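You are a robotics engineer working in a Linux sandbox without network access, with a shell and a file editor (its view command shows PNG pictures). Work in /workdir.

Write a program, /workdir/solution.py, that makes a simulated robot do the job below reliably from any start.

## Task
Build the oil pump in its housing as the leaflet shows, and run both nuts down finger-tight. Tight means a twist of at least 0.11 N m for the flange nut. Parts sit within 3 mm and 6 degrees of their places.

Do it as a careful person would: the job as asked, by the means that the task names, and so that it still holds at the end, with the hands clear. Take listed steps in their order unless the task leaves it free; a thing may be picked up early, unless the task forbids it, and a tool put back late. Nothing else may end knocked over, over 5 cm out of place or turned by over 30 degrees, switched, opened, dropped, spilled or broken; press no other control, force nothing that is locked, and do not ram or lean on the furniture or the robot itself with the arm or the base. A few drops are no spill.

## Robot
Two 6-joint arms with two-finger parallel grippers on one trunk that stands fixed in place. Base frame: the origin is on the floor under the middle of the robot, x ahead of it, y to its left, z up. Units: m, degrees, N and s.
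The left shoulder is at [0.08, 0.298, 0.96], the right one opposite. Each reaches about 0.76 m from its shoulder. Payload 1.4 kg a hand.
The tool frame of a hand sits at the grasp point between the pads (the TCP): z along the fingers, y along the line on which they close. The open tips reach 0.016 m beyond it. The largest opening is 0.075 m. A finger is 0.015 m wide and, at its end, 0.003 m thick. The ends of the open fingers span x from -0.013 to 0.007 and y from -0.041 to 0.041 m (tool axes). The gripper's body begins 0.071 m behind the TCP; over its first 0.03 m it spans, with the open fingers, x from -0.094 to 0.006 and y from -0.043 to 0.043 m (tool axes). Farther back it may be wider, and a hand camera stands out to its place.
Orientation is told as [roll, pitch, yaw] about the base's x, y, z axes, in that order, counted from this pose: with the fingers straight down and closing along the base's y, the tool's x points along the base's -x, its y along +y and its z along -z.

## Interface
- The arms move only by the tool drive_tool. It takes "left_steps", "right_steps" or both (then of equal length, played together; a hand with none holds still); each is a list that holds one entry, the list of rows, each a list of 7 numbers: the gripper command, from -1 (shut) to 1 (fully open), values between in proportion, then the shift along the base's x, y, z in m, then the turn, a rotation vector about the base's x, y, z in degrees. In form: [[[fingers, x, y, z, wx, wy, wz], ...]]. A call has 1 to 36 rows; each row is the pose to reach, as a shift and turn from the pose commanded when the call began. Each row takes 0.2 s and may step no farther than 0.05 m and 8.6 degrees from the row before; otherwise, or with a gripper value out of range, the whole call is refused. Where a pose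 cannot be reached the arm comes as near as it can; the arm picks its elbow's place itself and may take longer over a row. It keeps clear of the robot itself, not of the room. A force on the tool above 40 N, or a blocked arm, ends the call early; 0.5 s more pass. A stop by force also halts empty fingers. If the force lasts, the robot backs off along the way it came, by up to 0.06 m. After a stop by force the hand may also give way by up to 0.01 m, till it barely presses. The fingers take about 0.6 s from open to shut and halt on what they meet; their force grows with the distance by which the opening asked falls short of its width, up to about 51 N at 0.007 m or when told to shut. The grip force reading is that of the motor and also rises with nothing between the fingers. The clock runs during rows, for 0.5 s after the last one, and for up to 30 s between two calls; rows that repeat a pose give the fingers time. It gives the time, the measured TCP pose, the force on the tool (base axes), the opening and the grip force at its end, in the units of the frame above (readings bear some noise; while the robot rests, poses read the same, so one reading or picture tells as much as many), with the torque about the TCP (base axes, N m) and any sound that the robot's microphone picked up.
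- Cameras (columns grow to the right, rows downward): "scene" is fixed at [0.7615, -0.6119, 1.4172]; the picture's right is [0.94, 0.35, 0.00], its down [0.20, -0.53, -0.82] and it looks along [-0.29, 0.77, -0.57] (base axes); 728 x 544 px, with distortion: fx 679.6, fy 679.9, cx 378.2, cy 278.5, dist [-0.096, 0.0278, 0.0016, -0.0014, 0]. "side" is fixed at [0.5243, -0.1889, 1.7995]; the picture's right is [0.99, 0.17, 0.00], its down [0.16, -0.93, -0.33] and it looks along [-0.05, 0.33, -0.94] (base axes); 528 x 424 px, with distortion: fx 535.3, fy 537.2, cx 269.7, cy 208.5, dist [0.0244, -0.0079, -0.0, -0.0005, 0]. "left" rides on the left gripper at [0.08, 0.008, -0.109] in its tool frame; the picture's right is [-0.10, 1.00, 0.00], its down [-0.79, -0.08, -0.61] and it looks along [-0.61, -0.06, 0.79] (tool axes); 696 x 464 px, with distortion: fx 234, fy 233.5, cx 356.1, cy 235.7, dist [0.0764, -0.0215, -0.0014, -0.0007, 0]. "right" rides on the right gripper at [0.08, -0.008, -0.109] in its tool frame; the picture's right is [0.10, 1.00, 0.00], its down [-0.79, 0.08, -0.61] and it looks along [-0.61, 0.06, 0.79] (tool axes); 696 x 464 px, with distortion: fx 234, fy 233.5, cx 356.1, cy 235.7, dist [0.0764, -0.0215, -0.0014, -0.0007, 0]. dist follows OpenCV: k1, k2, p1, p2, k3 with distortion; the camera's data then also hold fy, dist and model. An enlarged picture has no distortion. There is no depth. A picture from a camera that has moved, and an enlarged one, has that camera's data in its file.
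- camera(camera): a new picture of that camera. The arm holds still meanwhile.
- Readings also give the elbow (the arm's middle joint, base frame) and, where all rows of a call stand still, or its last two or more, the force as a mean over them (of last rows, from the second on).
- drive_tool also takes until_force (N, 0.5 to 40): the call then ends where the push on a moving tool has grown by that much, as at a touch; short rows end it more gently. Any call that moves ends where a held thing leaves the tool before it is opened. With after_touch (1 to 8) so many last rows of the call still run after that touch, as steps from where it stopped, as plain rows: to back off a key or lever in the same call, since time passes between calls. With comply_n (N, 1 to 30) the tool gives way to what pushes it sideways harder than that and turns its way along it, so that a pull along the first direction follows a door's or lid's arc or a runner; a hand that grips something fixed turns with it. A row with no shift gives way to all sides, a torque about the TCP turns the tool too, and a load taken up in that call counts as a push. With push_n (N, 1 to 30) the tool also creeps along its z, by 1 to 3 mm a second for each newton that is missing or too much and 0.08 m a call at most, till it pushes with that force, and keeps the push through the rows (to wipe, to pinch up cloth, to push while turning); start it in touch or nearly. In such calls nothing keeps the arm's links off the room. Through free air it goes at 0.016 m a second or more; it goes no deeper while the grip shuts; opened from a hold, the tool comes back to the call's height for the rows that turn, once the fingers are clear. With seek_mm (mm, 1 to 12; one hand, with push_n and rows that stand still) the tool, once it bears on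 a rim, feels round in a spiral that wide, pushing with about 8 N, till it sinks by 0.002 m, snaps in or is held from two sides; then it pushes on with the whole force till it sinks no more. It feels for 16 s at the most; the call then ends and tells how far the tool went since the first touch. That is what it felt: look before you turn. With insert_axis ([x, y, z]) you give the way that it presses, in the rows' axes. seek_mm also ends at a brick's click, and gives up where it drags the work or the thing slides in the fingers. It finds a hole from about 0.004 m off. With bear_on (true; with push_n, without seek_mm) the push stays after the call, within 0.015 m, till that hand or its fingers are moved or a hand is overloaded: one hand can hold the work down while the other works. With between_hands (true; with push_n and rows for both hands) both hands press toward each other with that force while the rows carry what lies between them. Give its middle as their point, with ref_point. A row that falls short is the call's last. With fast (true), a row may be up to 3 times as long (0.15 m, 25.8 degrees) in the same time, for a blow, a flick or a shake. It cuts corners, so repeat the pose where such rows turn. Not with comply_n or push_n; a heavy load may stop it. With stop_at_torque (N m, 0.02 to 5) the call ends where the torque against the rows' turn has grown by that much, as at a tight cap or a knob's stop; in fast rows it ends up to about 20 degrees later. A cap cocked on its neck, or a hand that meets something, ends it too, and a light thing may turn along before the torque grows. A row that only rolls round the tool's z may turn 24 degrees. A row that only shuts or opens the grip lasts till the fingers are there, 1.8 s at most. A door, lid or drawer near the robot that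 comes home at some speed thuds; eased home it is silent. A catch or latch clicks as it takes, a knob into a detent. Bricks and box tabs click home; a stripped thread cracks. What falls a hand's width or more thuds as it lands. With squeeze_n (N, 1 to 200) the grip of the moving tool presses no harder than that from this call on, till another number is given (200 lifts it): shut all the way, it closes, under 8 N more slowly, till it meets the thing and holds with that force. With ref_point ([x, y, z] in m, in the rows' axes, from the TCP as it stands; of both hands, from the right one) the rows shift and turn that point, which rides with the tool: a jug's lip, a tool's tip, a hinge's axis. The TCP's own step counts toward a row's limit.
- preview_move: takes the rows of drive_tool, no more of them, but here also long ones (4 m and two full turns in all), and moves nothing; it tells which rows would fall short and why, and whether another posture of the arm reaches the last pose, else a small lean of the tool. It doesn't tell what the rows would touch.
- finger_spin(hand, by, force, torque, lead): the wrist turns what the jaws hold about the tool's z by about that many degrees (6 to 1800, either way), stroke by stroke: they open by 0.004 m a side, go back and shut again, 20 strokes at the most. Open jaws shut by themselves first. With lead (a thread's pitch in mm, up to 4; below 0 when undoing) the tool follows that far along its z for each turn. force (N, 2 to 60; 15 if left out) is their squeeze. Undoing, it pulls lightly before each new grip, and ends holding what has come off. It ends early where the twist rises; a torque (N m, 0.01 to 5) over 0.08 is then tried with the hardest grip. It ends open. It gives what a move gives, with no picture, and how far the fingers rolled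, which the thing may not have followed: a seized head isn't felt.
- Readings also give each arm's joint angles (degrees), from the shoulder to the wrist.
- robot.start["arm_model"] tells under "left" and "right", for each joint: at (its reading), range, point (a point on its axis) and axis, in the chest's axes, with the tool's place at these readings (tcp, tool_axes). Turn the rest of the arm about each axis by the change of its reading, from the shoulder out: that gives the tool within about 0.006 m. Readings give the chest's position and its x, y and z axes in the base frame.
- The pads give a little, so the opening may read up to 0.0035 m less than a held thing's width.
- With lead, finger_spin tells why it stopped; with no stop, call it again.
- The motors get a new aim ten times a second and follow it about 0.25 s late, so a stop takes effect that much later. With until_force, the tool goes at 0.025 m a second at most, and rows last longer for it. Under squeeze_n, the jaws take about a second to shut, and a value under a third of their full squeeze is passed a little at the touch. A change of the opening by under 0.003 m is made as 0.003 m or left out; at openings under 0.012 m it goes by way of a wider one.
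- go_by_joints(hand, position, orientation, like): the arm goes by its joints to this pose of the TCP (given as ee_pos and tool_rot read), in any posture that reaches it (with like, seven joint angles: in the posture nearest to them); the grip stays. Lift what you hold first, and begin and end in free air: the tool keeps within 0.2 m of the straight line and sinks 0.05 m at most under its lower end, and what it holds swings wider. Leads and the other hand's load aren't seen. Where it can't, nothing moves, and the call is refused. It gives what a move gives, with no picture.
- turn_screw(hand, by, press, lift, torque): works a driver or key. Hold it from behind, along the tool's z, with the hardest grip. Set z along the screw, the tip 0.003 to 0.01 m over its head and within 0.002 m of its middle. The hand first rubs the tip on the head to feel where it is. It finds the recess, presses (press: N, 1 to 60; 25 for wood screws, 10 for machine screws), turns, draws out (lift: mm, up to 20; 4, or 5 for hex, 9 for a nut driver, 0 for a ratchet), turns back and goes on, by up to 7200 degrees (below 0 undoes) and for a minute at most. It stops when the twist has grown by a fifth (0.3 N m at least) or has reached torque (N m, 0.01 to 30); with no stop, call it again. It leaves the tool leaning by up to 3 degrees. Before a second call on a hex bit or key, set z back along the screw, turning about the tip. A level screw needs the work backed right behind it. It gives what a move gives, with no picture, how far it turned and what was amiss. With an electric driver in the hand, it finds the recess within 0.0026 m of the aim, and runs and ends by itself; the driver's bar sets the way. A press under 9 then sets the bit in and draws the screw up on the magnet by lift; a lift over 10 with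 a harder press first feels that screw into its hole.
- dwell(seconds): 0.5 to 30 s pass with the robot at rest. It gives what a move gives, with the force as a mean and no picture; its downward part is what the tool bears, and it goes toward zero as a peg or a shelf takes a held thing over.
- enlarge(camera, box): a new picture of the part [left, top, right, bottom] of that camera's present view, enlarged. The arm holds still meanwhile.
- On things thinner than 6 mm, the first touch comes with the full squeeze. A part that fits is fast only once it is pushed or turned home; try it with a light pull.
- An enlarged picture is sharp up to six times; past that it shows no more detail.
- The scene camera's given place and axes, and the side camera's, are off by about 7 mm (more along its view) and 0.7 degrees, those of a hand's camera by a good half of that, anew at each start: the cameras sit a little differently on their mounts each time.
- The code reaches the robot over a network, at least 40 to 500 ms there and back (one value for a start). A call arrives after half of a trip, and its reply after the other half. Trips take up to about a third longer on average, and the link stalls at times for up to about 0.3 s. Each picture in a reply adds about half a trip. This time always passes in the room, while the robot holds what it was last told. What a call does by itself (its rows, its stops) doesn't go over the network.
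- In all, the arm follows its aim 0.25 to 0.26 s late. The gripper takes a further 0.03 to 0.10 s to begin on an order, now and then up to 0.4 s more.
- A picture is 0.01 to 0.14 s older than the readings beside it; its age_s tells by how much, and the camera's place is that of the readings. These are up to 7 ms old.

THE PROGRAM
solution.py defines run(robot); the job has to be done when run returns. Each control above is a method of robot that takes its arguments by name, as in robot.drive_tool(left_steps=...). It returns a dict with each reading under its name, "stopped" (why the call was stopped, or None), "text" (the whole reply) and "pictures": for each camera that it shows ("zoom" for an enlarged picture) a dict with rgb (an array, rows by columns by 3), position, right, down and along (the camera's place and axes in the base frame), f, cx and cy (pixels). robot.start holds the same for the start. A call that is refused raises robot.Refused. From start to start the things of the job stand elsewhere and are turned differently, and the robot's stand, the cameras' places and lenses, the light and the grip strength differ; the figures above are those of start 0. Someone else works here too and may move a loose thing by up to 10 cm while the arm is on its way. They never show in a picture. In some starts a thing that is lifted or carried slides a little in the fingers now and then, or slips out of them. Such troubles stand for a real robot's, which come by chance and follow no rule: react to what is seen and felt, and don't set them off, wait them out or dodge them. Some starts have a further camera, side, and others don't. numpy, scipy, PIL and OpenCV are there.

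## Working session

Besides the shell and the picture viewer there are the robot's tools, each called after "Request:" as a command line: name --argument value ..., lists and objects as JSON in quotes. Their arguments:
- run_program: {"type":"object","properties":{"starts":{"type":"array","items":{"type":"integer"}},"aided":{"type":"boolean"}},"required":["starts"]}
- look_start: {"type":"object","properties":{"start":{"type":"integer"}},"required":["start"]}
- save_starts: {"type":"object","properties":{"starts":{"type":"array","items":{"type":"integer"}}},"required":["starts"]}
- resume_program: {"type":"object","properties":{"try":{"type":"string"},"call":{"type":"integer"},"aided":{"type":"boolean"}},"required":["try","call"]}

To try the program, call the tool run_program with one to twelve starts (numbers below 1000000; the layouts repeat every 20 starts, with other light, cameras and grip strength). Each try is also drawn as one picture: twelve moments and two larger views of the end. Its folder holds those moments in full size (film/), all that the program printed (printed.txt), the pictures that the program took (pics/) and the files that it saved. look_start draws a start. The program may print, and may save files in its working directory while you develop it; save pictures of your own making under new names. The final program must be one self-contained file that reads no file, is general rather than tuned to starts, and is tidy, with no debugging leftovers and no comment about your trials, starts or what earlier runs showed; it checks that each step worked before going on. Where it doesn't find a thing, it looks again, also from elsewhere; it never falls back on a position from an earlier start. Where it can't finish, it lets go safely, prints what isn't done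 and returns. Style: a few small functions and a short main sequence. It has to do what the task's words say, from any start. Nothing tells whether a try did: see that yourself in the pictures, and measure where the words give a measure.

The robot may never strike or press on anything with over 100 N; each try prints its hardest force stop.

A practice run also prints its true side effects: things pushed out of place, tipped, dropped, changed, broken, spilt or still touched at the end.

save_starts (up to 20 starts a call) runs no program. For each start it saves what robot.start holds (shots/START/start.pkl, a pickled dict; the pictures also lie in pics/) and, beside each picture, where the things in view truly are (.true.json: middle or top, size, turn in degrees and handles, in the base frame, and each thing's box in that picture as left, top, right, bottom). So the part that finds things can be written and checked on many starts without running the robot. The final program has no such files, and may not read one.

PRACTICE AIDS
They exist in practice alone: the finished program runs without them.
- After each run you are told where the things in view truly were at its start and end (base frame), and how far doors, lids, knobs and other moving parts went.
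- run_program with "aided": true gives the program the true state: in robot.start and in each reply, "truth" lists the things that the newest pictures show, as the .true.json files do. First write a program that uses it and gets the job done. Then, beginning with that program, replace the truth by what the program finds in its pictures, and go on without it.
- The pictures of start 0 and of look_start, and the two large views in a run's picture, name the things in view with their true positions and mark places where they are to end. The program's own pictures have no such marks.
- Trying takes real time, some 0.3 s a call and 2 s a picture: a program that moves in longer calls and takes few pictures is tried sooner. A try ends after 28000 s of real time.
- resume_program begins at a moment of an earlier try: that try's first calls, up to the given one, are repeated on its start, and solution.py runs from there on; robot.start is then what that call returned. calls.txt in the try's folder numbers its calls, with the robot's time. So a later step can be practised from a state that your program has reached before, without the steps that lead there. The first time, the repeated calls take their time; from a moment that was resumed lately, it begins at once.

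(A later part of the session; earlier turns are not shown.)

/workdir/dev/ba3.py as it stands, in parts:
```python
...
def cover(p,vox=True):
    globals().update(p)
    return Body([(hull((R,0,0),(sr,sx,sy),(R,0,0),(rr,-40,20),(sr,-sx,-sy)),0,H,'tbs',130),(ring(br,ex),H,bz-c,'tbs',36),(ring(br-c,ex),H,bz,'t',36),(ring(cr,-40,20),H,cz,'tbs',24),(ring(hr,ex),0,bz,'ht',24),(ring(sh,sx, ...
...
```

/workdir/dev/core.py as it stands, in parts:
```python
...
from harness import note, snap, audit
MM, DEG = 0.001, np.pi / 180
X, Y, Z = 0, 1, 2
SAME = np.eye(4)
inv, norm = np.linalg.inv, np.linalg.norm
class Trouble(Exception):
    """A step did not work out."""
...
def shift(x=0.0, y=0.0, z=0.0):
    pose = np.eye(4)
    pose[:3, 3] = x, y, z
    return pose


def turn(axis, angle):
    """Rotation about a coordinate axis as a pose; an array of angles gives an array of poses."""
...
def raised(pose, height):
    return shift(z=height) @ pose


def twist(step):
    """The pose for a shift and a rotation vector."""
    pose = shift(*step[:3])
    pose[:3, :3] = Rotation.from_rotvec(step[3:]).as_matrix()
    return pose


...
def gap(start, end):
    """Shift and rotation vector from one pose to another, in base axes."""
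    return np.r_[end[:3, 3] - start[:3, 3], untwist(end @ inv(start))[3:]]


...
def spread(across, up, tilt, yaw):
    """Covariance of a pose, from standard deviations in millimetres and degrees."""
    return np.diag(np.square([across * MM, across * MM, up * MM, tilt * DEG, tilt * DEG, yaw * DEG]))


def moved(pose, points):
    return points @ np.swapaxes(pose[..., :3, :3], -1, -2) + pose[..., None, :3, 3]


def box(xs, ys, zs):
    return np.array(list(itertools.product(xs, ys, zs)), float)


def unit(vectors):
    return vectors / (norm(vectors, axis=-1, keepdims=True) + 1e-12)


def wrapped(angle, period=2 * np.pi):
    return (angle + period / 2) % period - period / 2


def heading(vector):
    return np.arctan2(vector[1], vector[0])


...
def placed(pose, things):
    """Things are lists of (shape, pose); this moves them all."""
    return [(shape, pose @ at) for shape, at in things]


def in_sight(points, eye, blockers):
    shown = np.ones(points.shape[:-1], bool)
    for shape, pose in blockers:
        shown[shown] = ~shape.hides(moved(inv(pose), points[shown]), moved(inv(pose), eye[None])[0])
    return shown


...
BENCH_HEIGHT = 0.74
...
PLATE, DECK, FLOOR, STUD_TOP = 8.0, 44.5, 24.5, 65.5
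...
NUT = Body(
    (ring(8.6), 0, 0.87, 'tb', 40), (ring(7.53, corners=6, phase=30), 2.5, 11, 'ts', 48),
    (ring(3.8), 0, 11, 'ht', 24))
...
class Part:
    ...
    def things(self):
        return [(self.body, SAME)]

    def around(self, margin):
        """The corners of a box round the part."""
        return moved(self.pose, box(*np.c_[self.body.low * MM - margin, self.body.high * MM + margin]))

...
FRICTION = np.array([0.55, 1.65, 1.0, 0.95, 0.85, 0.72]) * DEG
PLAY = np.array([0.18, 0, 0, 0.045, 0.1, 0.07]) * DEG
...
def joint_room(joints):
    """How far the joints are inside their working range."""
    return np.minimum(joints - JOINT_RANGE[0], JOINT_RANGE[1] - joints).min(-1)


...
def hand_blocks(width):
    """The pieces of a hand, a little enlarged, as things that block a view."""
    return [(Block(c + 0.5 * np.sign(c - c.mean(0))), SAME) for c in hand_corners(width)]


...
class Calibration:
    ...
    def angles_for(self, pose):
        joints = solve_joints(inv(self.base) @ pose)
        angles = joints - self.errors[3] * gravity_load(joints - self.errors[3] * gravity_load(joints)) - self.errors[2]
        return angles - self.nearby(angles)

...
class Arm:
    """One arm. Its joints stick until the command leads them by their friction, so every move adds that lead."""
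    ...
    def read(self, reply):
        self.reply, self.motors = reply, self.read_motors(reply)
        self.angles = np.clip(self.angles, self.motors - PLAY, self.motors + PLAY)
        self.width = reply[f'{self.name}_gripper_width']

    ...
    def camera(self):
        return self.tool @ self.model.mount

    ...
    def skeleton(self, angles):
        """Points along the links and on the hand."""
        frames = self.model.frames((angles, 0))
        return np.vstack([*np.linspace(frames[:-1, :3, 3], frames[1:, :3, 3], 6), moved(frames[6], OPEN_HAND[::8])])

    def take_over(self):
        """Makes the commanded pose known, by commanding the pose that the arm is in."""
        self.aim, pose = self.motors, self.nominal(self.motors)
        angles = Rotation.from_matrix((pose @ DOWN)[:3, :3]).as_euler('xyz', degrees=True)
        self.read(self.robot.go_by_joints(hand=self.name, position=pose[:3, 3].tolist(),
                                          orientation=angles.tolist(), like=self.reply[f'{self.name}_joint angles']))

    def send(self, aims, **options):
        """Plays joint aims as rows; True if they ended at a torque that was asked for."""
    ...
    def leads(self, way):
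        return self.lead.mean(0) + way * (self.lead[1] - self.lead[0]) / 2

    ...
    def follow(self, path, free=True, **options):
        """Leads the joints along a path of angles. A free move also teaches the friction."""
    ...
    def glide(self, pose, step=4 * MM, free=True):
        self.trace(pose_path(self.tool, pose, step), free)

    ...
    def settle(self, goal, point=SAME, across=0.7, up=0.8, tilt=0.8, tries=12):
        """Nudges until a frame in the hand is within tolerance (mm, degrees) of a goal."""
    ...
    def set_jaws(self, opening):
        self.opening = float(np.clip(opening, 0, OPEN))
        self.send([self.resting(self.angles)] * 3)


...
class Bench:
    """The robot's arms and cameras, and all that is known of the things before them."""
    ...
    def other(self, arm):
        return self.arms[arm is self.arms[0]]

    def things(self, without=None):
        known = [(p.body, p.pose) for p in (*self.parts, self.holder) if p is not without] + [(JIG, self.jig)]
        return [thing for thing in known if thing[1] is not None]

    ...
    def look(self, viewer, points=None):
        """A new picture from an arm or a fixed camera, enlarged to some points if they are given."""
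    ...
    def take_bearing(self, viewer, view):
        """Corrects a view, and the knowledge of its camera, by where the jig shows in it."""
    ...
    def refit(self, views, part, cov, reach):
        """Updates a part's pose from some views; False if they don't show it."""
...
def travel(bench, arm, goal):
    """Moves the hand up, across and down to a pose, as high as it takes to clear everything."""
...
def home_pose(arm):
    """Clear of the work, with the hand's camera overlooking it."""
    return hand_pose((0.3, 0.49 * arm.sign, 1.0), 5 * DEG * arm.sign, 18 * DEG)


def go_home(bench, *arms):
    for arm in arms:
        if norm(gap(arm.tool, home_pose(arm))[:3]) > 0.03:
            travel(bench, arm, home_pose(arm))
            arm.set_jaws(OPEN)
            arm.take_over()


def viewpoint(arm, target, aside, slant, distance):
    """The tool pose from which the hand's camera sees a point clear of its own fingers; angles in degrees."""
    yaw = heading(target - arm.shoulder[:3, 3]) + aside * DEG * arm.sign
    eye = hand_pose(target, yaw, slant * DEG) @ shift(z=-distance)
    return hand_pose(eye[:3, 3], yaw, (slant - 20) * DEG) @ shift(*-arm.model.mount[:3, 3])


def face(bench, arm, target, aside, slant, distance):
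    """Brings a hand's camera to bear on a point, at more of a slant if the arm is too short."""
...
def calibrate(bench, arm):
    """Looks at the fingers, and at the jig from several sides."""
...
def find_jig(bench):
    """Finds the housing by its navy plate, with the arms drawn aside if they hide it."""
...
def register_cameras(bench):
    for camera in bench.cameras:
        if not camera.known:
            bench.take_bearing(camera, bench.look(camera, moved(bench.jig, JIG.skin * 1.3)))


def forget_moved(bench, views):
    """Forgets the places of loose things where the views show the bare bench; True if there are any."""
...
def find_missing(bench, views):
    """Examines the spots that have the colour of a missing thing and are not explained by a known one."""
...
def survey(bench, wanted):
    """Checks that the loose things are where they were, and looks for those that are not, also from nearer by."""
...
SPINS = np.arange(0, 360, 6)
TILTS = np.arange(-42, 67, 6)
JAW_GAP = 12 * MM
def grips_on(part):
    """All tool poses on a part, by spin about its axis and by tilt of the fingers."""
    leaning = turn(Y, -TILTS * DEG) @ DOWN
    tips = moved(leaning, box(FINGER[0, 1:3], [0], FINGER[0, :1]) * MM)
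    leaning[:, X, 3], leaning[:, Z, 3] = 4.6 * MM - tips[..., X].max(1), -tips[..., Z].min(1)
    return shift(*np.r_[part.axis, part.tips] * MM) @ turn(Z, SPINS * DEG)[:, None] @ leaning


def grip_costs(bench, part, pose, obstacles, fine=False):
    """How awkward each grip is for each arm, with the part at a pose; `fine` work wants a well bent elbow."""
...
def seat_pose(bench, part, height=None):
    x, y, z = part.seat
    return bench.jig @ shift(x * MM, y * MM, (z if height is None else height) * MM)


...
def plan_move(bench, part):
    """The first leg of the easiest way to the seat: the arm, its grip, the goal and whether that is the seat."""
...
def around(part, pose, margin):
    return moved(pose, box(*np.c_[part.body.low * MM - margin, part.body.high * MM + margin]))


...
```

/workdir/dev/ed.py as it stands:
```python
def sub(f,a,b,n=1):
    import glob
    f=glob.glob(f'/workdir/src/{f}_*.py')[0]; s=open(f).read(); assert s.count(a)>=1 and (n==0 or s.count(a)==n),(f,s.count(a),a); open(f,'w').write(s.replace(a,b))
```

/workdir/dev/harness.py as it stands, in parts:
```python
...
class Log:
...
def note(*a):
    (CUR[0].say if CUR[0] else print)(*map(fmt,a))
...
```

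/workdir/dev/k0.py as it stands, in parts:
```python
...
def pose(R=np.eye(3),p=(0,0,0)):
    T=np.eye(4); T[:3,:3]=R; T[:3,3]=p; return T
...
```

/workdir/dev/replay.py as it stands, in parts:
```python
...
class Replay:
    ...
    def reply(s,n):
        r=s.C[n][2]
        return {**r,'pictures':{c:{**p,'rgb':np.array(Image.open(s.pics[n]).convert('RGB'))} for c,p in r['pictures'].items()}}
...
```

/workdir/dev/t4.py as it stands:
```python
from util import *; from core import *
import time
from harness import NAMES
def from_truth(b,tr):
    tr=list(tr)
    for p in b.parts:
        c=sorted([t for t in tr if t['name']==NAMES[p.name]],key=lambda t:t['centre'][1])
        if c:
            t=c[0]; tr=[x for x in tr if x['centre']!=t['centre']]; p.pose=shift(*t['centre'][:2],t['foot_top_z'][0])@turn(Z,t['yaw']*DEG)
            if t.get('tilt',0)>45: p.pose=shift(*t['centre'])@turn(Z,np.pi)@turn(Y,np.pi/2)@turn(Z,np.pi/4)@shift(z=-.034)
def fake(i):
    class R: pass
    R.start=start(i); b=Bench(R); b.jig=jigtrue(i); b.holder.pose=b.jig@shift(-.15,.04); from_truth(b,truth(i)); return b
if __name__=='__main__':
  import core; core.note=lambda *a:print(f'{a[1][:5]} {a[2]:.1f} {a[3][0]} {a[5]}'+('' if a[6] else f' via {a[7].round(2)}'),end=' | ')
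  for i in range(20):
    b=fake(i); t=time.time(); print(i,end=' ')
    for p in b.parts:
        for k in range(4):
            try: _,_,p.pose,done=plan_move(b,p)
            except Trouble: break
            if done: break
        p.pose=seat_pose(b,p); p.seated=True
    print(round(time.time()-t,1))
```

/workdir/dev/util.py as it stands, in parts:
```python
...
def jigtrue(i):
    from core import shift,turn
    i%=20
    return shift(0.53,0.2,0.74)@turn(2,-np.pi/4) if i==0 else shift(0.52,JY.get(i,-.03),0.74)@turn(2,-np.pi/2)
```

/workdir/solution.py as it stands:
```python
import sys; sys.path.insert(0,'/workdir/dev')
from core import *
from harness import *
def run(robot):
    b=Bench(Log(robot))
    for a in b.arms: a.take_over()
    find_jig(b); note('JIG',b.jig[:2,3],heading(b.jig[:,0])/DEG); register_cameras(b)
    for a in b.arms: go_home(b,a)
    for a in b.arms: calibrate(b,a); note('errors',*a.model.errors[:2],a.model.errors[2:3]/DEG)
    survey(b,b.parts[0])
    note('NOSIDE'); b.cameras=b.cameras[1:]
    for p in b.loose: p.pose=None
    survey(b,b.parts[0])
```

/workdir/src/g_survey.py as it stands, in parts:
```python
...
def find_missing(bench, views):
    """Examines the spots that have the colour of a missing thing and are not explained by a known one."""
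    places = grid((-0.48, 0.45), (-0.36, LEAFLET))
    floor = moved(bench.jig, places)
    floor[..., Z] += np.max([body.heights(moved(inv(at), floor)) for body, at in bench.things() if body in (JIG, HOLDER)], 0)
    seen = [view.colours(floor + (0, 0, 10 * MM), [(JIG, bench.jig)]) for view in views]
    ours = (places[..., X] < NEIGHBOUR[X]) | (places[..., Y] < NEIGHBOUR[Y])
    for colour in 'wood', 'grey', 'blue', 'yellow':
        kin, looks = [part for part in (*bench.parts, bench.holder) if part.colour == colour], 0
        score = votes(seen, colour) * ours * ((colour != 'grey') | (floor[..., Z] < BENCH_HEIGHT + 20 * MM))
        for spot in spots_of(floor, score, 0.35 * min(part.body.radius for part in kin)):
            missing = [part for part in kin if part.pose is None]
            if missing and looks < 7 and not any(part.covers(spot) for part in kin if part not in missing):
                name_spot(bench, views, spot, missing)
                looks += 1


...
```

```bash
cd /workdir/dev; sed -i 's/shift(0.53,0.2,0.74)/shift(0.535,0.2,0.74)/' util.py; python - <<'E'
from ed import sub
sub('h',"off_flats = np.where((SPINS % 60 != 30) & (part.body is NUT), np.inf, 0)[:, None]","off_flats = 1.0 * ((SPINS % 60 != 30) & (part.body is NUT))[:, None]")
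sub('h',"(clear > 2.5 * MM)","(clear > 1 * MM)")
sub('e',"0.04 * np.maximum(norm(skin, axis=1) - 0.04, 0)","0.03 * np.maximum(norm(skin, axis=1) - 0.04, 0)")
E
cat > ../src/i_handle.py <<'E'
# ---------------------------------------------------------------- taking and placing

def look_closely(bench, arm, part, reach):
    if not bench.refit([bench.look(arm, part.around(reach))], part, spread(2, 1, 0.5, 6), reach):
        part.pose = None
        raise Trouble(f'the {part.name} is not where it was')


def pick(bench, arm, part, grip):
    above = moved(part.pose, part.body.skin)[:, Z].max() - (part.pose @ grip)[Z, 3] + 28 * MM
    arm.opening = part.width * MM + JAW_GAP
    travel(bench, arm, raised(part.pose @ grip, above))
    if forget_moved(bench, bench.look_around(arm)):
        raise Trouble('something has been moved')
    look_closely(bench, arm, part, 12 * MM)
    arm.settle(raised(part.pose @ grip, above), across=1.2, up=4, tilt=1.5)
    arm.glide(raised(part.pose @ grip, 1 * MM), free=False)
    look_closely(bench, arm, part, 5 * MM)
    arm.settle(part.pose @ grip)
    note('at grip', gap(arm.tool, part.pose @ grip))  # DEV
    if norm(gap(arm.tool, part.pose @ grip)[:3]) > 3 * MM:
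        raise Trouble(f'the fingers do not get round the {part.name}')
    hold = inv(arm.tool) @ part.pose
    arm.set_jaws(0)
    note('shut', arm.width, gap(arm.tool, part.pose @ grip))  # DEV
    if abs(arm.width / MM - part.width) > 3.5:
        arm.set_jaws(part.width * MM + JAW_GAP)
        raise Trouble(f'the grip missed the {part.name}')
    arm.part, arm.hold = part, hold
    arm.glide(raised(arm.tool, 15 * MM))


def let_go(arm):
    arm.set_jaws(arm.width + 10 * MM)
    arm.part = None
    arm.glide(raised(arm.tool, 0.04))


def watch(bench, arm, pose):
    """Brings the free hand's camera to where it best sees the held part at a pose, well clear of the other arm."""
    watcher, tool, target = bench.other(arm), pose @ inv(arm.hold), pose[:3, 3]
    blockers = placed(tool, hand_blocks(arm.width)) + bench.things(arm.part)
    limbs, obstacles = cKDTree(arm.skeleton(arm.angles)), bench.obstacles()

    def merit(lookout):
        angles, eye = watcher.model.angles_for(lookout), (lookout @ watcher.model.mount)[:3, 3]
        body = watcher.skeleton(angles)
        free = joint_room(angles) > 5 * DEG and limbs.query(body)[0].min() > 0.12 and obstacles.query(body)[0].min() > 0.05
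        crossing = norm(np.cross(unit(eye - target), unit(arm.camera[:3, 3] - target)))
        return free * crossing * in_sight(moved(pose, arm.part.body.skin[::3]), eye, blockers).mean()

    lookouts = [viewpoint(watcher, target, *sight) for sight in box(range(-45, 46, 15), (42, 52, 62), [0.38])]
    travel(bench, watcher, max([home_pose(watcher), *lookouts], key=merit))


def measure_held(bench, arm):
    """Finds how the part sits in the hand, with both hands' cameras."""
    part = arm.part
    part.pose = arm.tool @ arm.hold
    views = bench.look_at_pump(bench.arms, part)
    part.pose = arm.tool @ arm.hold
    if not (arm.holds and bench.refit(views, part, spread(1.5, 1.5, 2, 2), 8 * MM)):
        raise Trouble(f'the {part.name} is not seen in the hand')
    arm.hold = inv(arm.tool) @ part.pose


def line_up(bench, arm, gate):
    """Brings the held part to hover just over a pose."""
    arm.glide(raised(gate, 4 * MM) @ inv(arm.hold))
    for _ in range(5):
        arm.settle(raised(gate, 2.5 * MM), arm.hold, across=0.4, up=1.2, tilt=0.6)
        measure_held(bench, arm)
        miss = gap(arm.part.pose, gate)
        note('hover', miss)  # DEV
        if norm(miss[:2]) < 0.6 * MM and norm(miss[3:]) < 1.5 * DEG:
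            break


def lower(arm, goal):
    """Leads the held part down to a pose in short steps, with a wiggle if it catches; False if it stays caught."""
    def lead_to(height, angle=0):
        arm.glide(raised(goal, height) @ turn(Z, angle * DEG) @ inv(arm.hold), 2 * MM, free=False)
        note('down', height, angle, gap(arm.tool @ arm.hold, goal), arm.reply[arm.name + '_wrist_force'])  # DEV
        return gap(goal, arm.tool @ arm.hold)[Z]

    for height in np.arange(0, gap(goal, arm.tool @ arm.hold)[Z] - 2 * MM, 4 * MM)[::-1]:
        if lead_to(height) > height + (3.2 if height == 0 else 6) * MM:
            wiggles = (0, 2, -2, 0) if arm.part.period > 60 else (0, -8, -16)
            if all(lead_to(height - 2 * MM, angle) > height + 3.2 * MM for angle in wiggles):
                return False
    return True


def insert(bench, arm, goal):
    """Leads the held part through each of its gates and lets it go; `goal` tells how it is to be turned."""
    part, yaw = arm.part, turn(Z, heading((inv(bench.jig) @ goal)[:, X]))
    travel(bench, arm, seat_pose(bench, part, part.gates[0] + 16) @ yaw @ inv(arm.hold))
    watch(bench, arm, seat_pose(bench, part, part.gates[0]) @ yaw)
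    measure_held(bench, arm)
    if part.period <= 60:
        yaw = turn(Z, heading((inv(bench.jig) @ part.pose)[:, X]))
    for gate, depth in zip(part.gates, [*np.subtract(part.gates[:-1], 8), part.release]):
        for _ in range(5):
            line_up(bench, arm, seat_pose(bench, part, gate) @ yaw)
            if lower(arm, seat_pose(bench, part, depth) @ yaw):
                break
        else:
            raise Trouble(f'the {part.name} does not go in')
    let_go(arm)
    part.pose = seat_pose(bench, part) @ turn(Z, heading((inv(bench.jig) @ arm.tool @ arm.hold)[:, X]))


def set_down(bench, arm, goal):
    """Puts the held part on the bench, to be looked for afresh."""
    part = arm.part
    travel(bench, arm, raised(goal, 18 * MM) @ inv(arm.hold))
    part.pose = arm.tool @ arm.hold
    if bench.refit([bench.look(arm, part.around(10 * MM))], part, spread(1.5, 1.5, 2, 2), 10 * MM):
        arm.hold = inv(arm.tool) @ part.pose
    arm.settle(raised(goal, 12 * MM), arm.hold, across=1.5, up=4, tilt=1)
    arm.glide(raised(goal, -5 * MM) @ inv(arm.hold), 2 * MM, free=False)
    note('set down', gap(arm.tool @ arm.hold, goal))  # DEV
    let_go(arm)
    part.pose = None


def check_seated(bench, arm, part):
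    """Looks from above whether a part that was let go has come to rest in its seat."""
    seat = part.pose
    for aside in 0, 40, -40:
        face(bench, arm, seat_pose(bench, part, DECK)[:3, 3], aside, 16, 0.26)
        views = bench.look_at_pump(bench.arms, part)
        if bench.refit(views, part, spread(0.7, 4, 2, 6), 10 * MM):
            miss = gap(seat, part.pose)
            return norm(miss[:3]) < 2.5 * MM and norm(miss[3:5]) < 5 * DEG
    part.pose = None
    return False


def bring(bench, part):
    """Takes a part one leg of the way to its seat; True once it is there."""
    survey(bench, part)
    arm, grip, goal, last_leg = plan_move(bench, part)
    origin = part.pose
    try:
        pick(bench, arm, part, grip)
        (insert if last_leg else set_down)(bench, arm, goal)
    finally:
        go_home(bench, bench.other(arm))
        if arm.holds:
            set_down(bench, arm, origin)
    part.seated = last_leg and check_seated(bench, arm, part)
    return part.seated


E
cat > ../src/j_nuts.py <<'E'
# ---------------------------------------------------------------- running a nut down

PITCH, NUT_HOME = 1.25, 51.3
TIGHT = 0.42  # N m as read; up to 0.2 of that is the wrist's own friction


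def plan_strokes(bench, nut):
    """The arm, the grip at which a stroke ends, and the longest stroke that pays."""
    costs = grip_costs(bench, nut, seat_pose(bench, nut, NUT_HOME + 5), bench.obstacles(nut), fine=True)
    spans = 60, 120, 180
    totals = np.array([np.mean([np.roll(costs, -i, axis=1) for i in range(-1, span // 6 + 1)], axis=0) + 600 / span
                       for span in spans])
    span, arm, spin, tilt = np.unravel_index(totals.argmin(), totals.shape)
    note('strokes', totals.min(), arm, spans[span], SPINS[spin], TILTS[tilt])  # DEV
    if totals.min() == np.inf:
        raise Trouble(f'there is no room to turn the {nut.name}')
    return bench.arms[arm], grips_on(nut)[spin, tilt], spans[span] * DEG


class Spanner:
    """A hand at work on a nut. Angles count anticlockwise about the stud, from where a stroke ends."""
    OPENING = 28 * MM

    def __init__(self, bench, nut):
        self.bench, self.nut = bench, nut
        self.arm, self.grip, self.span = plan_strokes(bench, nut)

    @property
    def height(self):
        return (self.nut.pose[Z, 3] - BENCH_HEIGHT) / MM

    @property
    def angle(self):
        return wrapped(heading(self.arm.tool[:, Y]) - heading(self.tool_at(self.span / 2)[:, Y])) + self.span / 2

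    def tool_at(self, angle, above=0):
        return seat_pose(self.bench, self.nut, self.height + above) @ turn(Z, angle) @ self.grip

    def flats_near(self, angle):
        return angle + wrapped(heading(self.nut.pose[:, X]) - heading(self.tool_at(angle)[:, Y]), 60 * DEG)

    def swing(self, angle, step=7.5, **options):
        angles = np.linspace(self.angle, angle, int(abs(angle - self.angle) / (step * DEG)) + 2)[1:]
        return self.arm.follow(self.arm.model.angles_for(self.tool_at(angles)), **options)

    def inspect(self):
        return self.bench.refit(self.bench.look_at_pump([self.arm], self.nut), self.nut, spread(0.2, 1, 0.3, 10), 4 * MM)

    def approach(self):
        self.arm.opening = self.OPENING
        travel(self.bench, self.arm, self.tool_at(self.span, 20))
        self.inspect()
        self.arm.settle(self.tool_at(self.span, 16), across=1.5, up=4, tilt=1.5)
        self.arm.glide(self.tool_at(self.span))

    def take_hold(self):
        self.swing(self.flats_near(self.span - 24 * DEG))
        self.inspect()
        self.arm.settle(self.tool_at(self.flats_near(self.angle)), across=1.3, up=1.2, tilt=1.5)
        self.arm.set_jaws(0)
        if abs(self.arm.width / MM - self.nut.width) > 3.5:
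            raise Trouble(f'the grip missed the {self.nut.name}')

    def tighten(self):
        """Leans on the nut a little more at a time; True if it stands up to the full twist."""
        stud, tool = seat_pose(self.bench, self.nut), self.arm.tool
        for extra in range(2, 17, 2):
            angles = self.arm.model.angles_for(np.array([tool, stud @ turn(Z, -extra * DEG) @ inv(stud) @ tool]))
            self.arm.send([angles[1] + self.arm.leads(np.sign(angles[1] - angles[0]))] * 2)
            note('tighten', extra, self.angle / DEG, self.arm.reply[self.arm.name + '_torque'], self.arm.width)  # DEV
            if self.arm.reply[f'{self.arm.name}_torque'][Z] > TIGHT:
                return True
        return False

    def stroke(self):
        """Turns the nut on by one stroke; True once it is tight."""
        self.take_hold()
        start, nearly_home = self.angle, self.height < NUT_HOME + 1
        try:
            return self.swing(0, 3.5 if nearly_home else 7.5, free=False, stop_at_torque=0.15) and self.tighten()
        finally:
            turned = self.angle - start
            note('stroke', self.height, start / DEG, self.angle / DEG, self.arm.width)  # DEV
            self.nut.pose = self.nut.pose @ turn(Z, turned) @ shift(z=PITCH * MM * turned / (2 * np.pi))
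            self.arm.set_jaws(self.OPENING)


def run_down(bench, nut):
    """Runs a nut down its stud; True if it is then tight and lies on the cover."""
    survey(bench, nut)
    spanner = Spanner(bench, nut)
    spanner.approach()
    tight = any(spanner.stroke() for _ in range(25))
    return tight and spanner.inspect() and spanner.height < NUT_HOME + 1


E
cat > ../src/k_main.py <<'E'
# ---------------------------------------------------------------- the job

def stand_back(bench):
    """Takes both hands home; a part that has dropped out of one is to be looked for again."""
    for arm in bench.arms:
        if arm.part:
            arm.part.pose = None
            let_go(arm)
    go_home(bench, *bench.arms)


def persist(bench, step, part):
    """Repeats a step until it has worked."""
    for _ in range(8):
        try:
            if step(bench, part):
                return
        except (Trouble, bench.robot.Refused) as trouble:
            print(f'{part.name}: {trouble}')
            note('TROUBLE', trouble)  # DEV
        finally:
            stand_back(bench)
    raise Trouble(f'gave up on the {part.name}')


def get_ready(bench):
    for arm in bench.arms:
        arm.take_over()
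    find_jig(bench)
    register_cameras(bench)
    go_home(bench, *bench.arms)
    for arm in bench.arms:
        calibrate(bench, arm)


def run(robot):
    robot = Log(robot)  # DEV
    bench = Bench(robot)
    steps = [('fit', bring, part) for part in bench.parts] + [('tighten', run_down, nut) for nut in bench.parts[-2:]]
    try:
        get_ready(bench)
        while steps:
            persist(bench, *steps[0][1:])
            note('DONE', steps[0][0], steps[0][2].name)  # DEV
            steps.pop(0)
        print('The pump is built and both nuts are tight.')
    except (Trouble, robot.Refused) as trouble:
        print(f'Stopped: {trouble}. Not done:', ', '.join(f'{verb} the {part.name}' for verb, _, part in steps))
E
python - <<'E'
from ed import sub
sub('e','''    def look_at_pump(''','''    def look_around(self, *arms):
        """Whole pictures from some arms, which take their bearings on them, and from the fixed cameras."""
        views = [self.look(viewer) for viewer in self.viewers if viewer in (*arms, *self.cameras)]
        for arm, view in zip(arms, views):
            self.take_bearing(arm, view)
        return views

    def look_at_pump(''')
sub('g','''        views = [bench.look(viewer) for viewer in bench.viewers]
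        for arm, view in zip(bench.arms, views):
            bench.take_bearing(arm, view)
''','''        views = bench.look_around(*bench.arms)
''')
E
cat > build.py <<'E'
import glob,sys
src=''.join(open(f).read() for f in sorted(glob.glob('/workdir/src/[a-z]_*.py'))).rstrip()+'\n'
dev=src.replace('\nMM, DEG =','import sys; sys.path.insert(0,"/workdir/dev"); from harness import note, snap, audit, Log\nMM, DEG =',1)
open('/workdir/dev/core.py','w').write(dev)
if 'dev' in sys.argv: open('/workdir/solution.py','w').write(dev)
if 'final' in sys.argv: open('/workdir/solution.py','w').write(''.join(l for l in src.splitlines(True) if not l.rstrip().endswith('# DEV')))
E
python build.py dev; python -m pyflakes core.py 2>&1 | head; python -c "import core"; sed -n '/^def fit_edges/,/^def locate/p' core.py | tail -8
```

```text
python3.13: No module named pyflakes
                shares.append(np.mean(((abs(offsets - ((now - pixels) * normals).sum(1)[:, None]) < close)
                                       & (weights > 0)).any(1)))
            step = np.linalg.solve(seen + stiffness, pull)
            pose = shift(*pose[:3, 3]) @ twist(step) @ shift(*-pose[:3, 3]) @ pose
    return Fit(pose, inv(seen), shares)


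def locate(views, things, pose, cov, blockers, reach):
```

```bash
cd /workdir/dev; cat > smoke.py <<'E'
from t4 import *
import core,sys
def send(s,aims,**o):
    for a in aims: s.motors=np.clip(s.motors,a-FRICTION,a+FRICTION); s.angles=np.clip(s.angles,s.motors-PLAY,s.motors+PLAY)
    s.aim=aims[-1]; s.width=max(s.opening,(CUR[0].width-1)*MM); s.reply[s.name+'_torque']=[0,0,.5]
    return bool(o) and CUR[0].pose[2,3]<.7918
Arm.send=send; Arm.take_over=lambda s:0
Bench.refit=lambda *a:True; Bench.take_bearing=lambda *a:True; core.forget_moved=lambda *a:False
CUR=[0]
def sv(b,p):
    CUR[0]=p
    if p.pose is None: p.pose=p.goal
core.survey=sv; sd=core.set_down
def sd2(b,a,g): a.part.goal=g; sd(b,a,g)
core.set_down=sd2
core.note=lambda *a:print(*map(__import__('harness').fmt,a)) if a[0] in sys.argv[2:] else 0
b=fake(int(sys.argv[1])); R=b.robot; R.camera=lambda camera:R.start; R.enlarge=lambda camera,box:dict(pictures=dict(zoom=R.start['pictures'][camera])); R.Refused=KeyboardInterrupt
for p in b.parts: persist(b,bring,p)
for p in b.parts[-2:]: persist(b,run_down,p)
E
python smoke.py 14 plan strokes TROUBLE tighten; python - <<'E'
from t4 import *
import core
D=pickle.load(open('sv.pkl','rb')); core.note=lambda *a:0
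for i in (1,3,18,2):
    b=fake(i); true=[(p,inv(b.jig)@p.pose) for p in b.loose]; b.jig=D[i]['jig']; V=D[i]['wide'][0]
    for p,T in true: p.pose=b.jig@T
    print(forget_moved(b,V))
    for p in b.loose: p.pose=None
    def ns(b,v,s,m):
        d,n=min((norm((b.jig@T)[:2,3]-s[:2]),p.name) for p,T in true); print(m[0].colour[0],n[:5] if d<.05 else (inv(b.jig)@[*s,1])[:2].round(2),round(d*1e3),end=' | ')
    core.name_spot=ns; t=time.time(); find_missing(b,V); print(time.time()-t)
E
```

```text
plan outer rotor 3.3255 right 144 36 True [ 0.52 -0.03  0.78]
plan inner rotor 17.1367 left 132 -42 False [0.32 0.1  0.74]
plan inner rotor 0.9508 right 306 30 True [ 0.52 -0.03  0.76]
plan plunger 2.3129 left 144 36 True [0.54 0.01 0.78]
plan spring 12.2919 left 228 48 True [0.54 0.01 0.78]
plan cover 4.3797 left 288 24 False [0.36 0.   0.74]
plan cover 1.5965 right 96 30 True [ 0.52 -0.03  0.79]
plan first nut 2.3819 right 90 30 True [ 0.54 -0.08  0.8 ]
plan second nut 2.7579 right 30 30 True [0.5  0.02 0.8 ]
strokes 7.4735 1 120 60 36
tighten 2 -2.0336 [0, 0, 0.5] 0.012
strokes 7.4657 0 120 0 36
tighten 2 -2.1488 [0, 0, 0.5] 0.012
False
w holde 5 | w [0.34 0.11] 213 | g cover 12 | g inner 5 | g outer 17 | g outer 19 | g secon 29 | g [0.06 0.01] 62 | g [-0.04  0.04] 103 | b sprin 2 | y secon 1 | y plung 4 | y first 1 | y holde 25 | y holde 31 | y [0.34 0.09] 198 | y [0.34 0.12] 221 | 1.747004747390747
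False
w holde 4 | w [0.34 0.11] 177 | g cover 26 | g cover 19 | g outer 4 | g inner 12 | g [-0.07  0.05] 72 | g [-0.07 -0.06] 76 | g secon 48 | b sprin 3 | y plung 1 | y first 3 | y secon 6 | y holde 8 | y holde 26 | y holde 24 | y holde 26 | 1.4018135070800781
False
w holde 9 | w [0.34 0.11] 250 | g cover 13 | g outer 16 | g sprin 24 | g [ 0.08 -0.04] 82 | g inner 2 | g [-0.04  0.03] 78 | g [0.02 0.04] 100 | b sprin 2 | b sprin 41 | y plung 1 | y first 2 | y secon 3 | y [-0.05 -0.02] 52 | y [-0.04 -0.02] 51 | 1.5461044311523438
False
w holde 1 | w [0.34 0.11] 216 | g cover 29 | g outer 15 | g first 45 | g outer 15 | g [-0.04 -0.05] 50 | g [0.06 0.01] 94 | g inner 7 | b sprin 1 | y plung 0 | y secon 2 | y first 3 | 1.453096628189087
```

```bash
cd /workdir/dev; sed -i 's/looks < 7/looks < 10/' ../src/g_survey.py; python build.py dev
```

```text
(no output)
```

Request:
run_program --starts '[14,20,5,17,22,28]'

```text
start 14: the program ran to its end; ended at 1790 s after 958 calls; force stops 0; side effects: none; picture: runs/014_start14/film.png
truly, at the start (base frame, m): outer rotor middle [0.642, -0.073, 0.75], turned -111.0 degrees; inner rotor middle [0.474, 0.153, 0.753], turned -89.0 degrees; relief plunger middle [0.564, 0.196, 0.75], turned -156.0 degrees; relief spring middle [0.671, 0.027, 0.751], turned 116.0 degrees; pump cover middle [0.416, 0.043, 0.752], turned 76.0 degrees; flange nut middle [0.526, -0.233, 0.745], turned 8.0 degrees; flange nut middle [0.405, -0.3, 0.745], turned -98.0 degrees; panel cover middle [0.49, -0.47, 0.768], turned -90.0 degrees; pump relay middle [0.63, -0.496, 0.764], turned -90.0 degrees; fan relay middle [0.63, -0.444, 0.764], turned -90.0 degrees; horn relay middle [0.63, -0.548, 0.764], turned -90.0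 degrees; fan relay middle [0.63, -0.392, 0.764], turned -90.0 degrees
truly, at the end (base frame, m): inner rotor middle [0.52, -0.034, 0.79], turned 179.0 degrees; pump cover middle [0.519, -0.031, 0.796], turned -90.0 degrees; flange nut middle [0.503, 0.017, 0.796], turned 59.0 degrees; flange nut middle [0.537, -0.077, 0.796], turned -75.0 degrees; panel cover middle [0.49, -0.47, 0.768], turned -90.0 degrees; pump relay middle [0.63, -0.496, 0.764], turned -90.0 degrees; horn relay middle [0.63, -0.548, 0.764], turned -90.0 degrees; fan relay middle [0.63, -0.444, 0.764], turned -90.0 degrees; fan relay middle [0.63, -0.392, 0.764], turned -90.0 degrees
outer rotor: something has been moved
outer rotor: something has been moved
first nut: something has been moved
The pump is built and both nuts are tight.

start 20: the program ran to its end; ended at 624 s after 370 calls; force stops 0; side effects: none; picture: runs/014_start20/film.png
truly, at the start (base frame, m): outer rotor middle [0.551, 0.341, 0.75], turned 132.0 degrees; inner rotor middle [0.457, 0.005, 0.774], turned -114.0 degrees; relief plunger middle [0.368, 0.198, 0.75], turned 29.0 degrees; relief spring middle [0.385, 0.444, 0.751], turned -139.0 degrees; pump cover middle [0.679, 0.012, 0.752], turned 45.0 degrees; flange nut middle [0.62, 0.153, 0.745], turned -19.0 degrees; flange nut middle [0.529, 0.1, 0.745], turned -14.0 degrees
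truly, at the end (base frame, m): outer rotor middle [0.551, 0.341, 0.75], turned 132.0 degrees; inner rotor middle [0.457, 0.005, 0.774], turned -114.0 degrees; relief plunger middle [0.368, 0.198, 0.75], turned 29.0 degrees; relief spring middle [0.385, 0.444, 0.751], turned -139.0 degrees; pump cover middle [0.679, 0.012, 0.752], turned 45.0 degrees; flange nut middle [0.62, 0.153, 0.745], turned -19.0 degrees; flange nut middle [0.529, 0.1, 0.745], turned -14.0 degrees
outer rotor: the outer rotor is not to be seen
outer rotor: the outer rotor is not to be seen
outer rotor: the outer rotor is not to be seen
outer rotor: the outer rotor is not to be seen
outer rotor: the outer rotor is not to be seen
outer rotor: the outer rotor is not to be seen
outer rotor: the outer rotor is not to be seen
outer rotor: the outer rotor is not to be seen
Stopped: gave up on the outer rotor. Not done: fit the outer rotor, fit the inner rotor, fit the plunger, fit the spring, fit the cover, fit the first nut, fit the second nut, tighten the first nut, tighten the second nut

start 5: the program ran to its end; ended at 1562 s after 798 calls; force stops 0; side effects: none; picture: runs/014_start5/film.png
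truly, at the start (base frame, m): outer rotor middle [0.326, -0.222, 0.75], turned -73.0 degrees; inner rotor middle [0.508, -0.147, 0.774], turned 68.0 degrees; relief plunger middle [0.32, 0.2, 0.75], turned 140.0 degrees; relief spring middle [0.337, 0.16, 0.751], turned -63.0 degrees; pump cover middle [0.595, -0.183, 0.752], turned -96.0 degrees; flange nut middle [0.476, -0.224, 0.745], turned -100.0 degrees; flange nut middle [0.427, -0.206, 0.745], turned -17.0 degrees; panel cover middle [0.49, -0.47, 0.768], turned -90.0 degrees; fan relay middle [0.63, -0.392, 0.764], turned -90.0 degrees; fan relay middle [0.63, -0.444, 0.764], turned -90.0 degrees
truly, at the end (base frame, m): inner rotor middle [0.52, -0.034, 0.79], turned 97.0 degrees; pump cover middle [0.52, -0.03, 0.796], turned -90.0 degrees; flange nut middle [0.537, -0.077, 0.796], turned -76.0 degrees; flange nut middle [0.503, 0.017, 0.796], turned 2.0 degrees; panel cover middle [0.49, -0.47, 0.768], turned -90.0 degrees; pump relay middle [0.63, -0.496, 0.764], turned -90.0 degrees; fan relay middle [0.63, -0.444, 0.764], turned -90.0 degrees; horn relay middle [0.63, -0.548, 0.764], turned -90.0 degrees; fan relay middle [0.63, -0.392, 0.764], turned -90.0 degrees
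plunger: something has been moved
The pump is built and both nuts are tight.

start 17: the program ran to its end; ended at 290 s after 135 calls; force stops 0; side effects: none; picture: runs/014_start17/film.png
truly, at the start (base frame, m): outer rotor middle [0.419, -0.032, 0.75], turned -31.0 degrees; inner rotor middle [0.46, -0.173, 0.774], turned 154.0 degrees; relief plunger middle [0.486, 0.24, 0.75], turned 77.0 degrees; relief spring middle [0.571, 0.207, 0.751], turned 99.0 degrees; pump cover middle [0.568, -0.162, 0.752], turned -157.0 degrees; flange nut middle [0.435, -0.269, 0.745], turned 152.0 degrees; flange nut middle [0.344, -0.271, 0.745], turned 173.0 degrees; panel cover middle [0.49, -0.47, 0.768], turned -90.0 degrees; pump relay middle [0.63, -0.496, 0.764], turned -90.0 degrees; fan relay middle [0.63, -0.444, 0.764], turned -90.0 degrees; horn relay middle [0.63, -0.548, 0.764], turned -90.0 degrees; fan relay middle [0.63, -0.392, 0.764], turned -90.0 degrees
truly, at the end (base frame, m): outer rotor middle [0.52, -0.03, 0.774], turned -18.0 degrees; inner rotor middle [0.46, -0.173, 0.774], turned 154.0 degrees; relief plunger middle [0.486, 0.24, 0.75], turned 77.0 degrees; relief spring middle [0.571, 0.207, 0.751], turned 99.0 degrees; pump cover middle [0.568, -0.162, 0.752], turned -157.0 degrees; flange nut middle [0.435, -0.269, 0.745], turned 152.0 degrees; flange nut middle [0.344, -0.271, 0.745], turned 173.0 degrees; panel cover middle [0.49, -0.47, 0.768], turned -90.0 degrees; pump relay middle [0.63, -0.496, 0.764], turned -90.0 degrees; fan relay middle [0.63, -0.444, 0.764], turned -90.0 degrees; horn relay middle [0.63, -0.548, 0.764], turned -90.0 degrees; fan relay middle [0.63, -0.392, 0.764], turned -90.0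 degrees
inner rotor: the inner rotor cannot be gripped where it is
inner rotor: the inner rotor cannot be gripped where it is
inner rotor: the inner rotor cannot be gripped where it is
inner rotor: the inner rotor cannot be gripped where it is
inner rotor: the inner rotor cannot be gripped where it is
inner rotor: the inner rotor cannot be gripped where it is
inner rotor: the inner rotor cannot be gripped where it is
inner rotor: the inner rotor cannot be gripped where it is
Stopped: gave up on the inner rotor. Not done: fit the inner rotor, fit the plunger, fit the spring, fit the cover, fit the first nut, fit the second nut, tighten the first nut, tighten the second nut

start 22: the program ran to its end; ended at 1749 s after 813 calls; force stops 0; side effects: none; picture: runs/014_start22/film.png
truly, at the start (base frame, m): outer rotor middle [0.466, 0.297, 0.75], turned -8.0 degrees; inner rotor middle [0.667, -0.155, 0.774], turned -99.0 degrees; relief plunger middle [0.349, 0.234, 0.75], turned -141.0 degrees; relief spring middle [0.422, 0.015, 0.751], turned -177.0 degrees; pump cover middle [0.486, -0.189, 0.752], turned -45.0 degrees; flange nut middle [0.432, -0.092, 0.745], turned -58.0 degrees; flange nut middle [0.672, -0.068, 0.745], turned -92.0 degrees; panel cover middle [0.49, -0.47, 0.768], turned -90.0 degrees; fan relay middle [0.63, -0.444, 0.764], turned -90.0 degrees; pump relay middle [0.63, -0.496, 0.764], turned -90.0 degrees; fan relay middle [0.63, -0.392, 0.764], turned -90.0 degrees; horn relay middle [0.63, -0.548, 0.764], turned -90.0 degrees
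truly, at the end (base frame, m): inner rotor middle [0.52, -0.034, 0.79], turned -92.0 degrees; pump cover middle [0.52, -0.031, 0.796], turned -90.0 degrees; flange nut middle [0.537, -0.077, 0.796], turned -74.0 degrees; flange nut middle [0.503, 0.017, 0.796], turned -97.0 degrees; panel cover middle [0.49, -0.47, 0.768], turned -90.0 degrees; pump relay middle [0.63, -0.496, 0.764], turned -90.0 degrees; fan relay middle [0.63, -0.444, 0.764], turned -90.0 degrees; horn relay middle [0.63, -0.548, 0.764], turned -90.0 degrees; fan relay middle [0.63, -0.392, 0.764], turned -90.0 degrees
second nut: the fingers do not get round the second nut
The pump is built and both nuts are tight.

start 28: the program ran to its end; ended at 267 s after 158 calls; force stops 0; side effects: none; picture: runs/014_start28/film.png
truly, at the start (base frame, m): outer rotor middle [0.358, 0.14, 0.75], turned -106.0 degrees; inner rotor middle [0.669, -0.093, 0.774], turned -99.0 degrees; relief plunger middle [0.502, 0.146, 0.75], turned 104.0 degrees; relief spring middle [0.602, 0.022, 0.751], turned -113.0 degrees; pump cover middle [0.348, 0.024, 0.752], turned -50.0 degrees; flange nut middle [0.642, -0.157, 0.745], turned 82.0 degrees; flange nut middle [0.453, -0.034, 0.745], turned -123.0 degrees; panel cover middle [0.49, -0.47, 0.768], turned -90.0 degrees; fan relay middle [0.63, -0.444, 0.764], turned -90.0 degrees; fan relay middle [0.63, -0.392, 0.764], turned -90.0 degrees; pump relay middle [0.63, -0.496, 0.764], turned -90.0 degrees; horn relay middle [0.63, -0.548, 0.764], turned -90.0 degrees
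truly, at the end (base frame, m): outer rotor middle [0.52, -0.03, 0.774], turned -162.0 degrees; inner rotor middle [0.669, -0.093, 0.774], turned -99.0 degrees; relief plunger middle [0.502, 0.146, 0.75], turned 104.0 degrees; relief spring middle [0.602, 0.022, 0.751], turned -113.0 degrees; pump cover middle [0.348, 0.024, 0.752], turned -50.0 degrees; flange nut middle [0.642, -0.157, 0.745], turned 82.0 degrees; flange nut middle [0.453, -0.034, 0.745], turned -123.0 degrees; panel cover middle [0.49, -0.47, 0.768], turned -90.0 degrees; pump relay middle [0.63, -0.496, 0.764], turned -90.0 degrees; fan relay middle [0.63, -0.444, 0.764], turned -90.0 degrees; horn relay middle [0.63, -0.548, 0.764], turned -90.0 degrees; fan relay middle [0.63, -0.392, 0.764], turned -90.0 degrees
inner rotor: the inner rotor cannot be gripped where it is
inner rotor: the inner rotor cannot be gripped where it is
inner rotor: the inner rotor cannot be gripped where it is
inner rotor: the inner rotor cannot be gripped where it is
inner rotor: the inner rotor cannot be gripped where it is
inner rotor: the inner rotor cannot be gripped where it is
inner rotor: the inner rotor cannot be gripped where it is
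inner rotor: the inner rotor cannot be gripped where it is
Stopped: gave up on the inner rotor. Not done: fit the inner rotor, fit the plunger, fit the spring, fit the cover, fit the first nut, fit the second nut, tighten the first nut, tighten the second nut
```

```bash
cd /workdir; ls; ls runs | tail -20; wc -l src/*.py; ls runs/014_start20
```

```text
dev
pics
runs
shots
solution.py
src
start0
view
011_start7
011_start9
012_start16
012_start27
012_start7
012_start9
013_start0
013_start1
013_start14
013_start18
013_start2
013_start3
013_start6
013_start8
014_start14
014_start17
014_start20
014_start22
014_start28
014_start5
  248 src/a_geometry.py
   85 src/b_parts.py
  173 src/c_vision.py
  306 src/d_arm.py
  108 src/e_bench.py
   88 src/f_motion.py
  122 src/g_survey.py
   81 src/h_plan.py
  155 src/i_handle.py
   96 src/j_nuts.py
   48 src/k_main.py
 1510 total
calls.pkl
calls.txt
film
film.png
log.txt
pics
printed.txt
snap
solution.py
```

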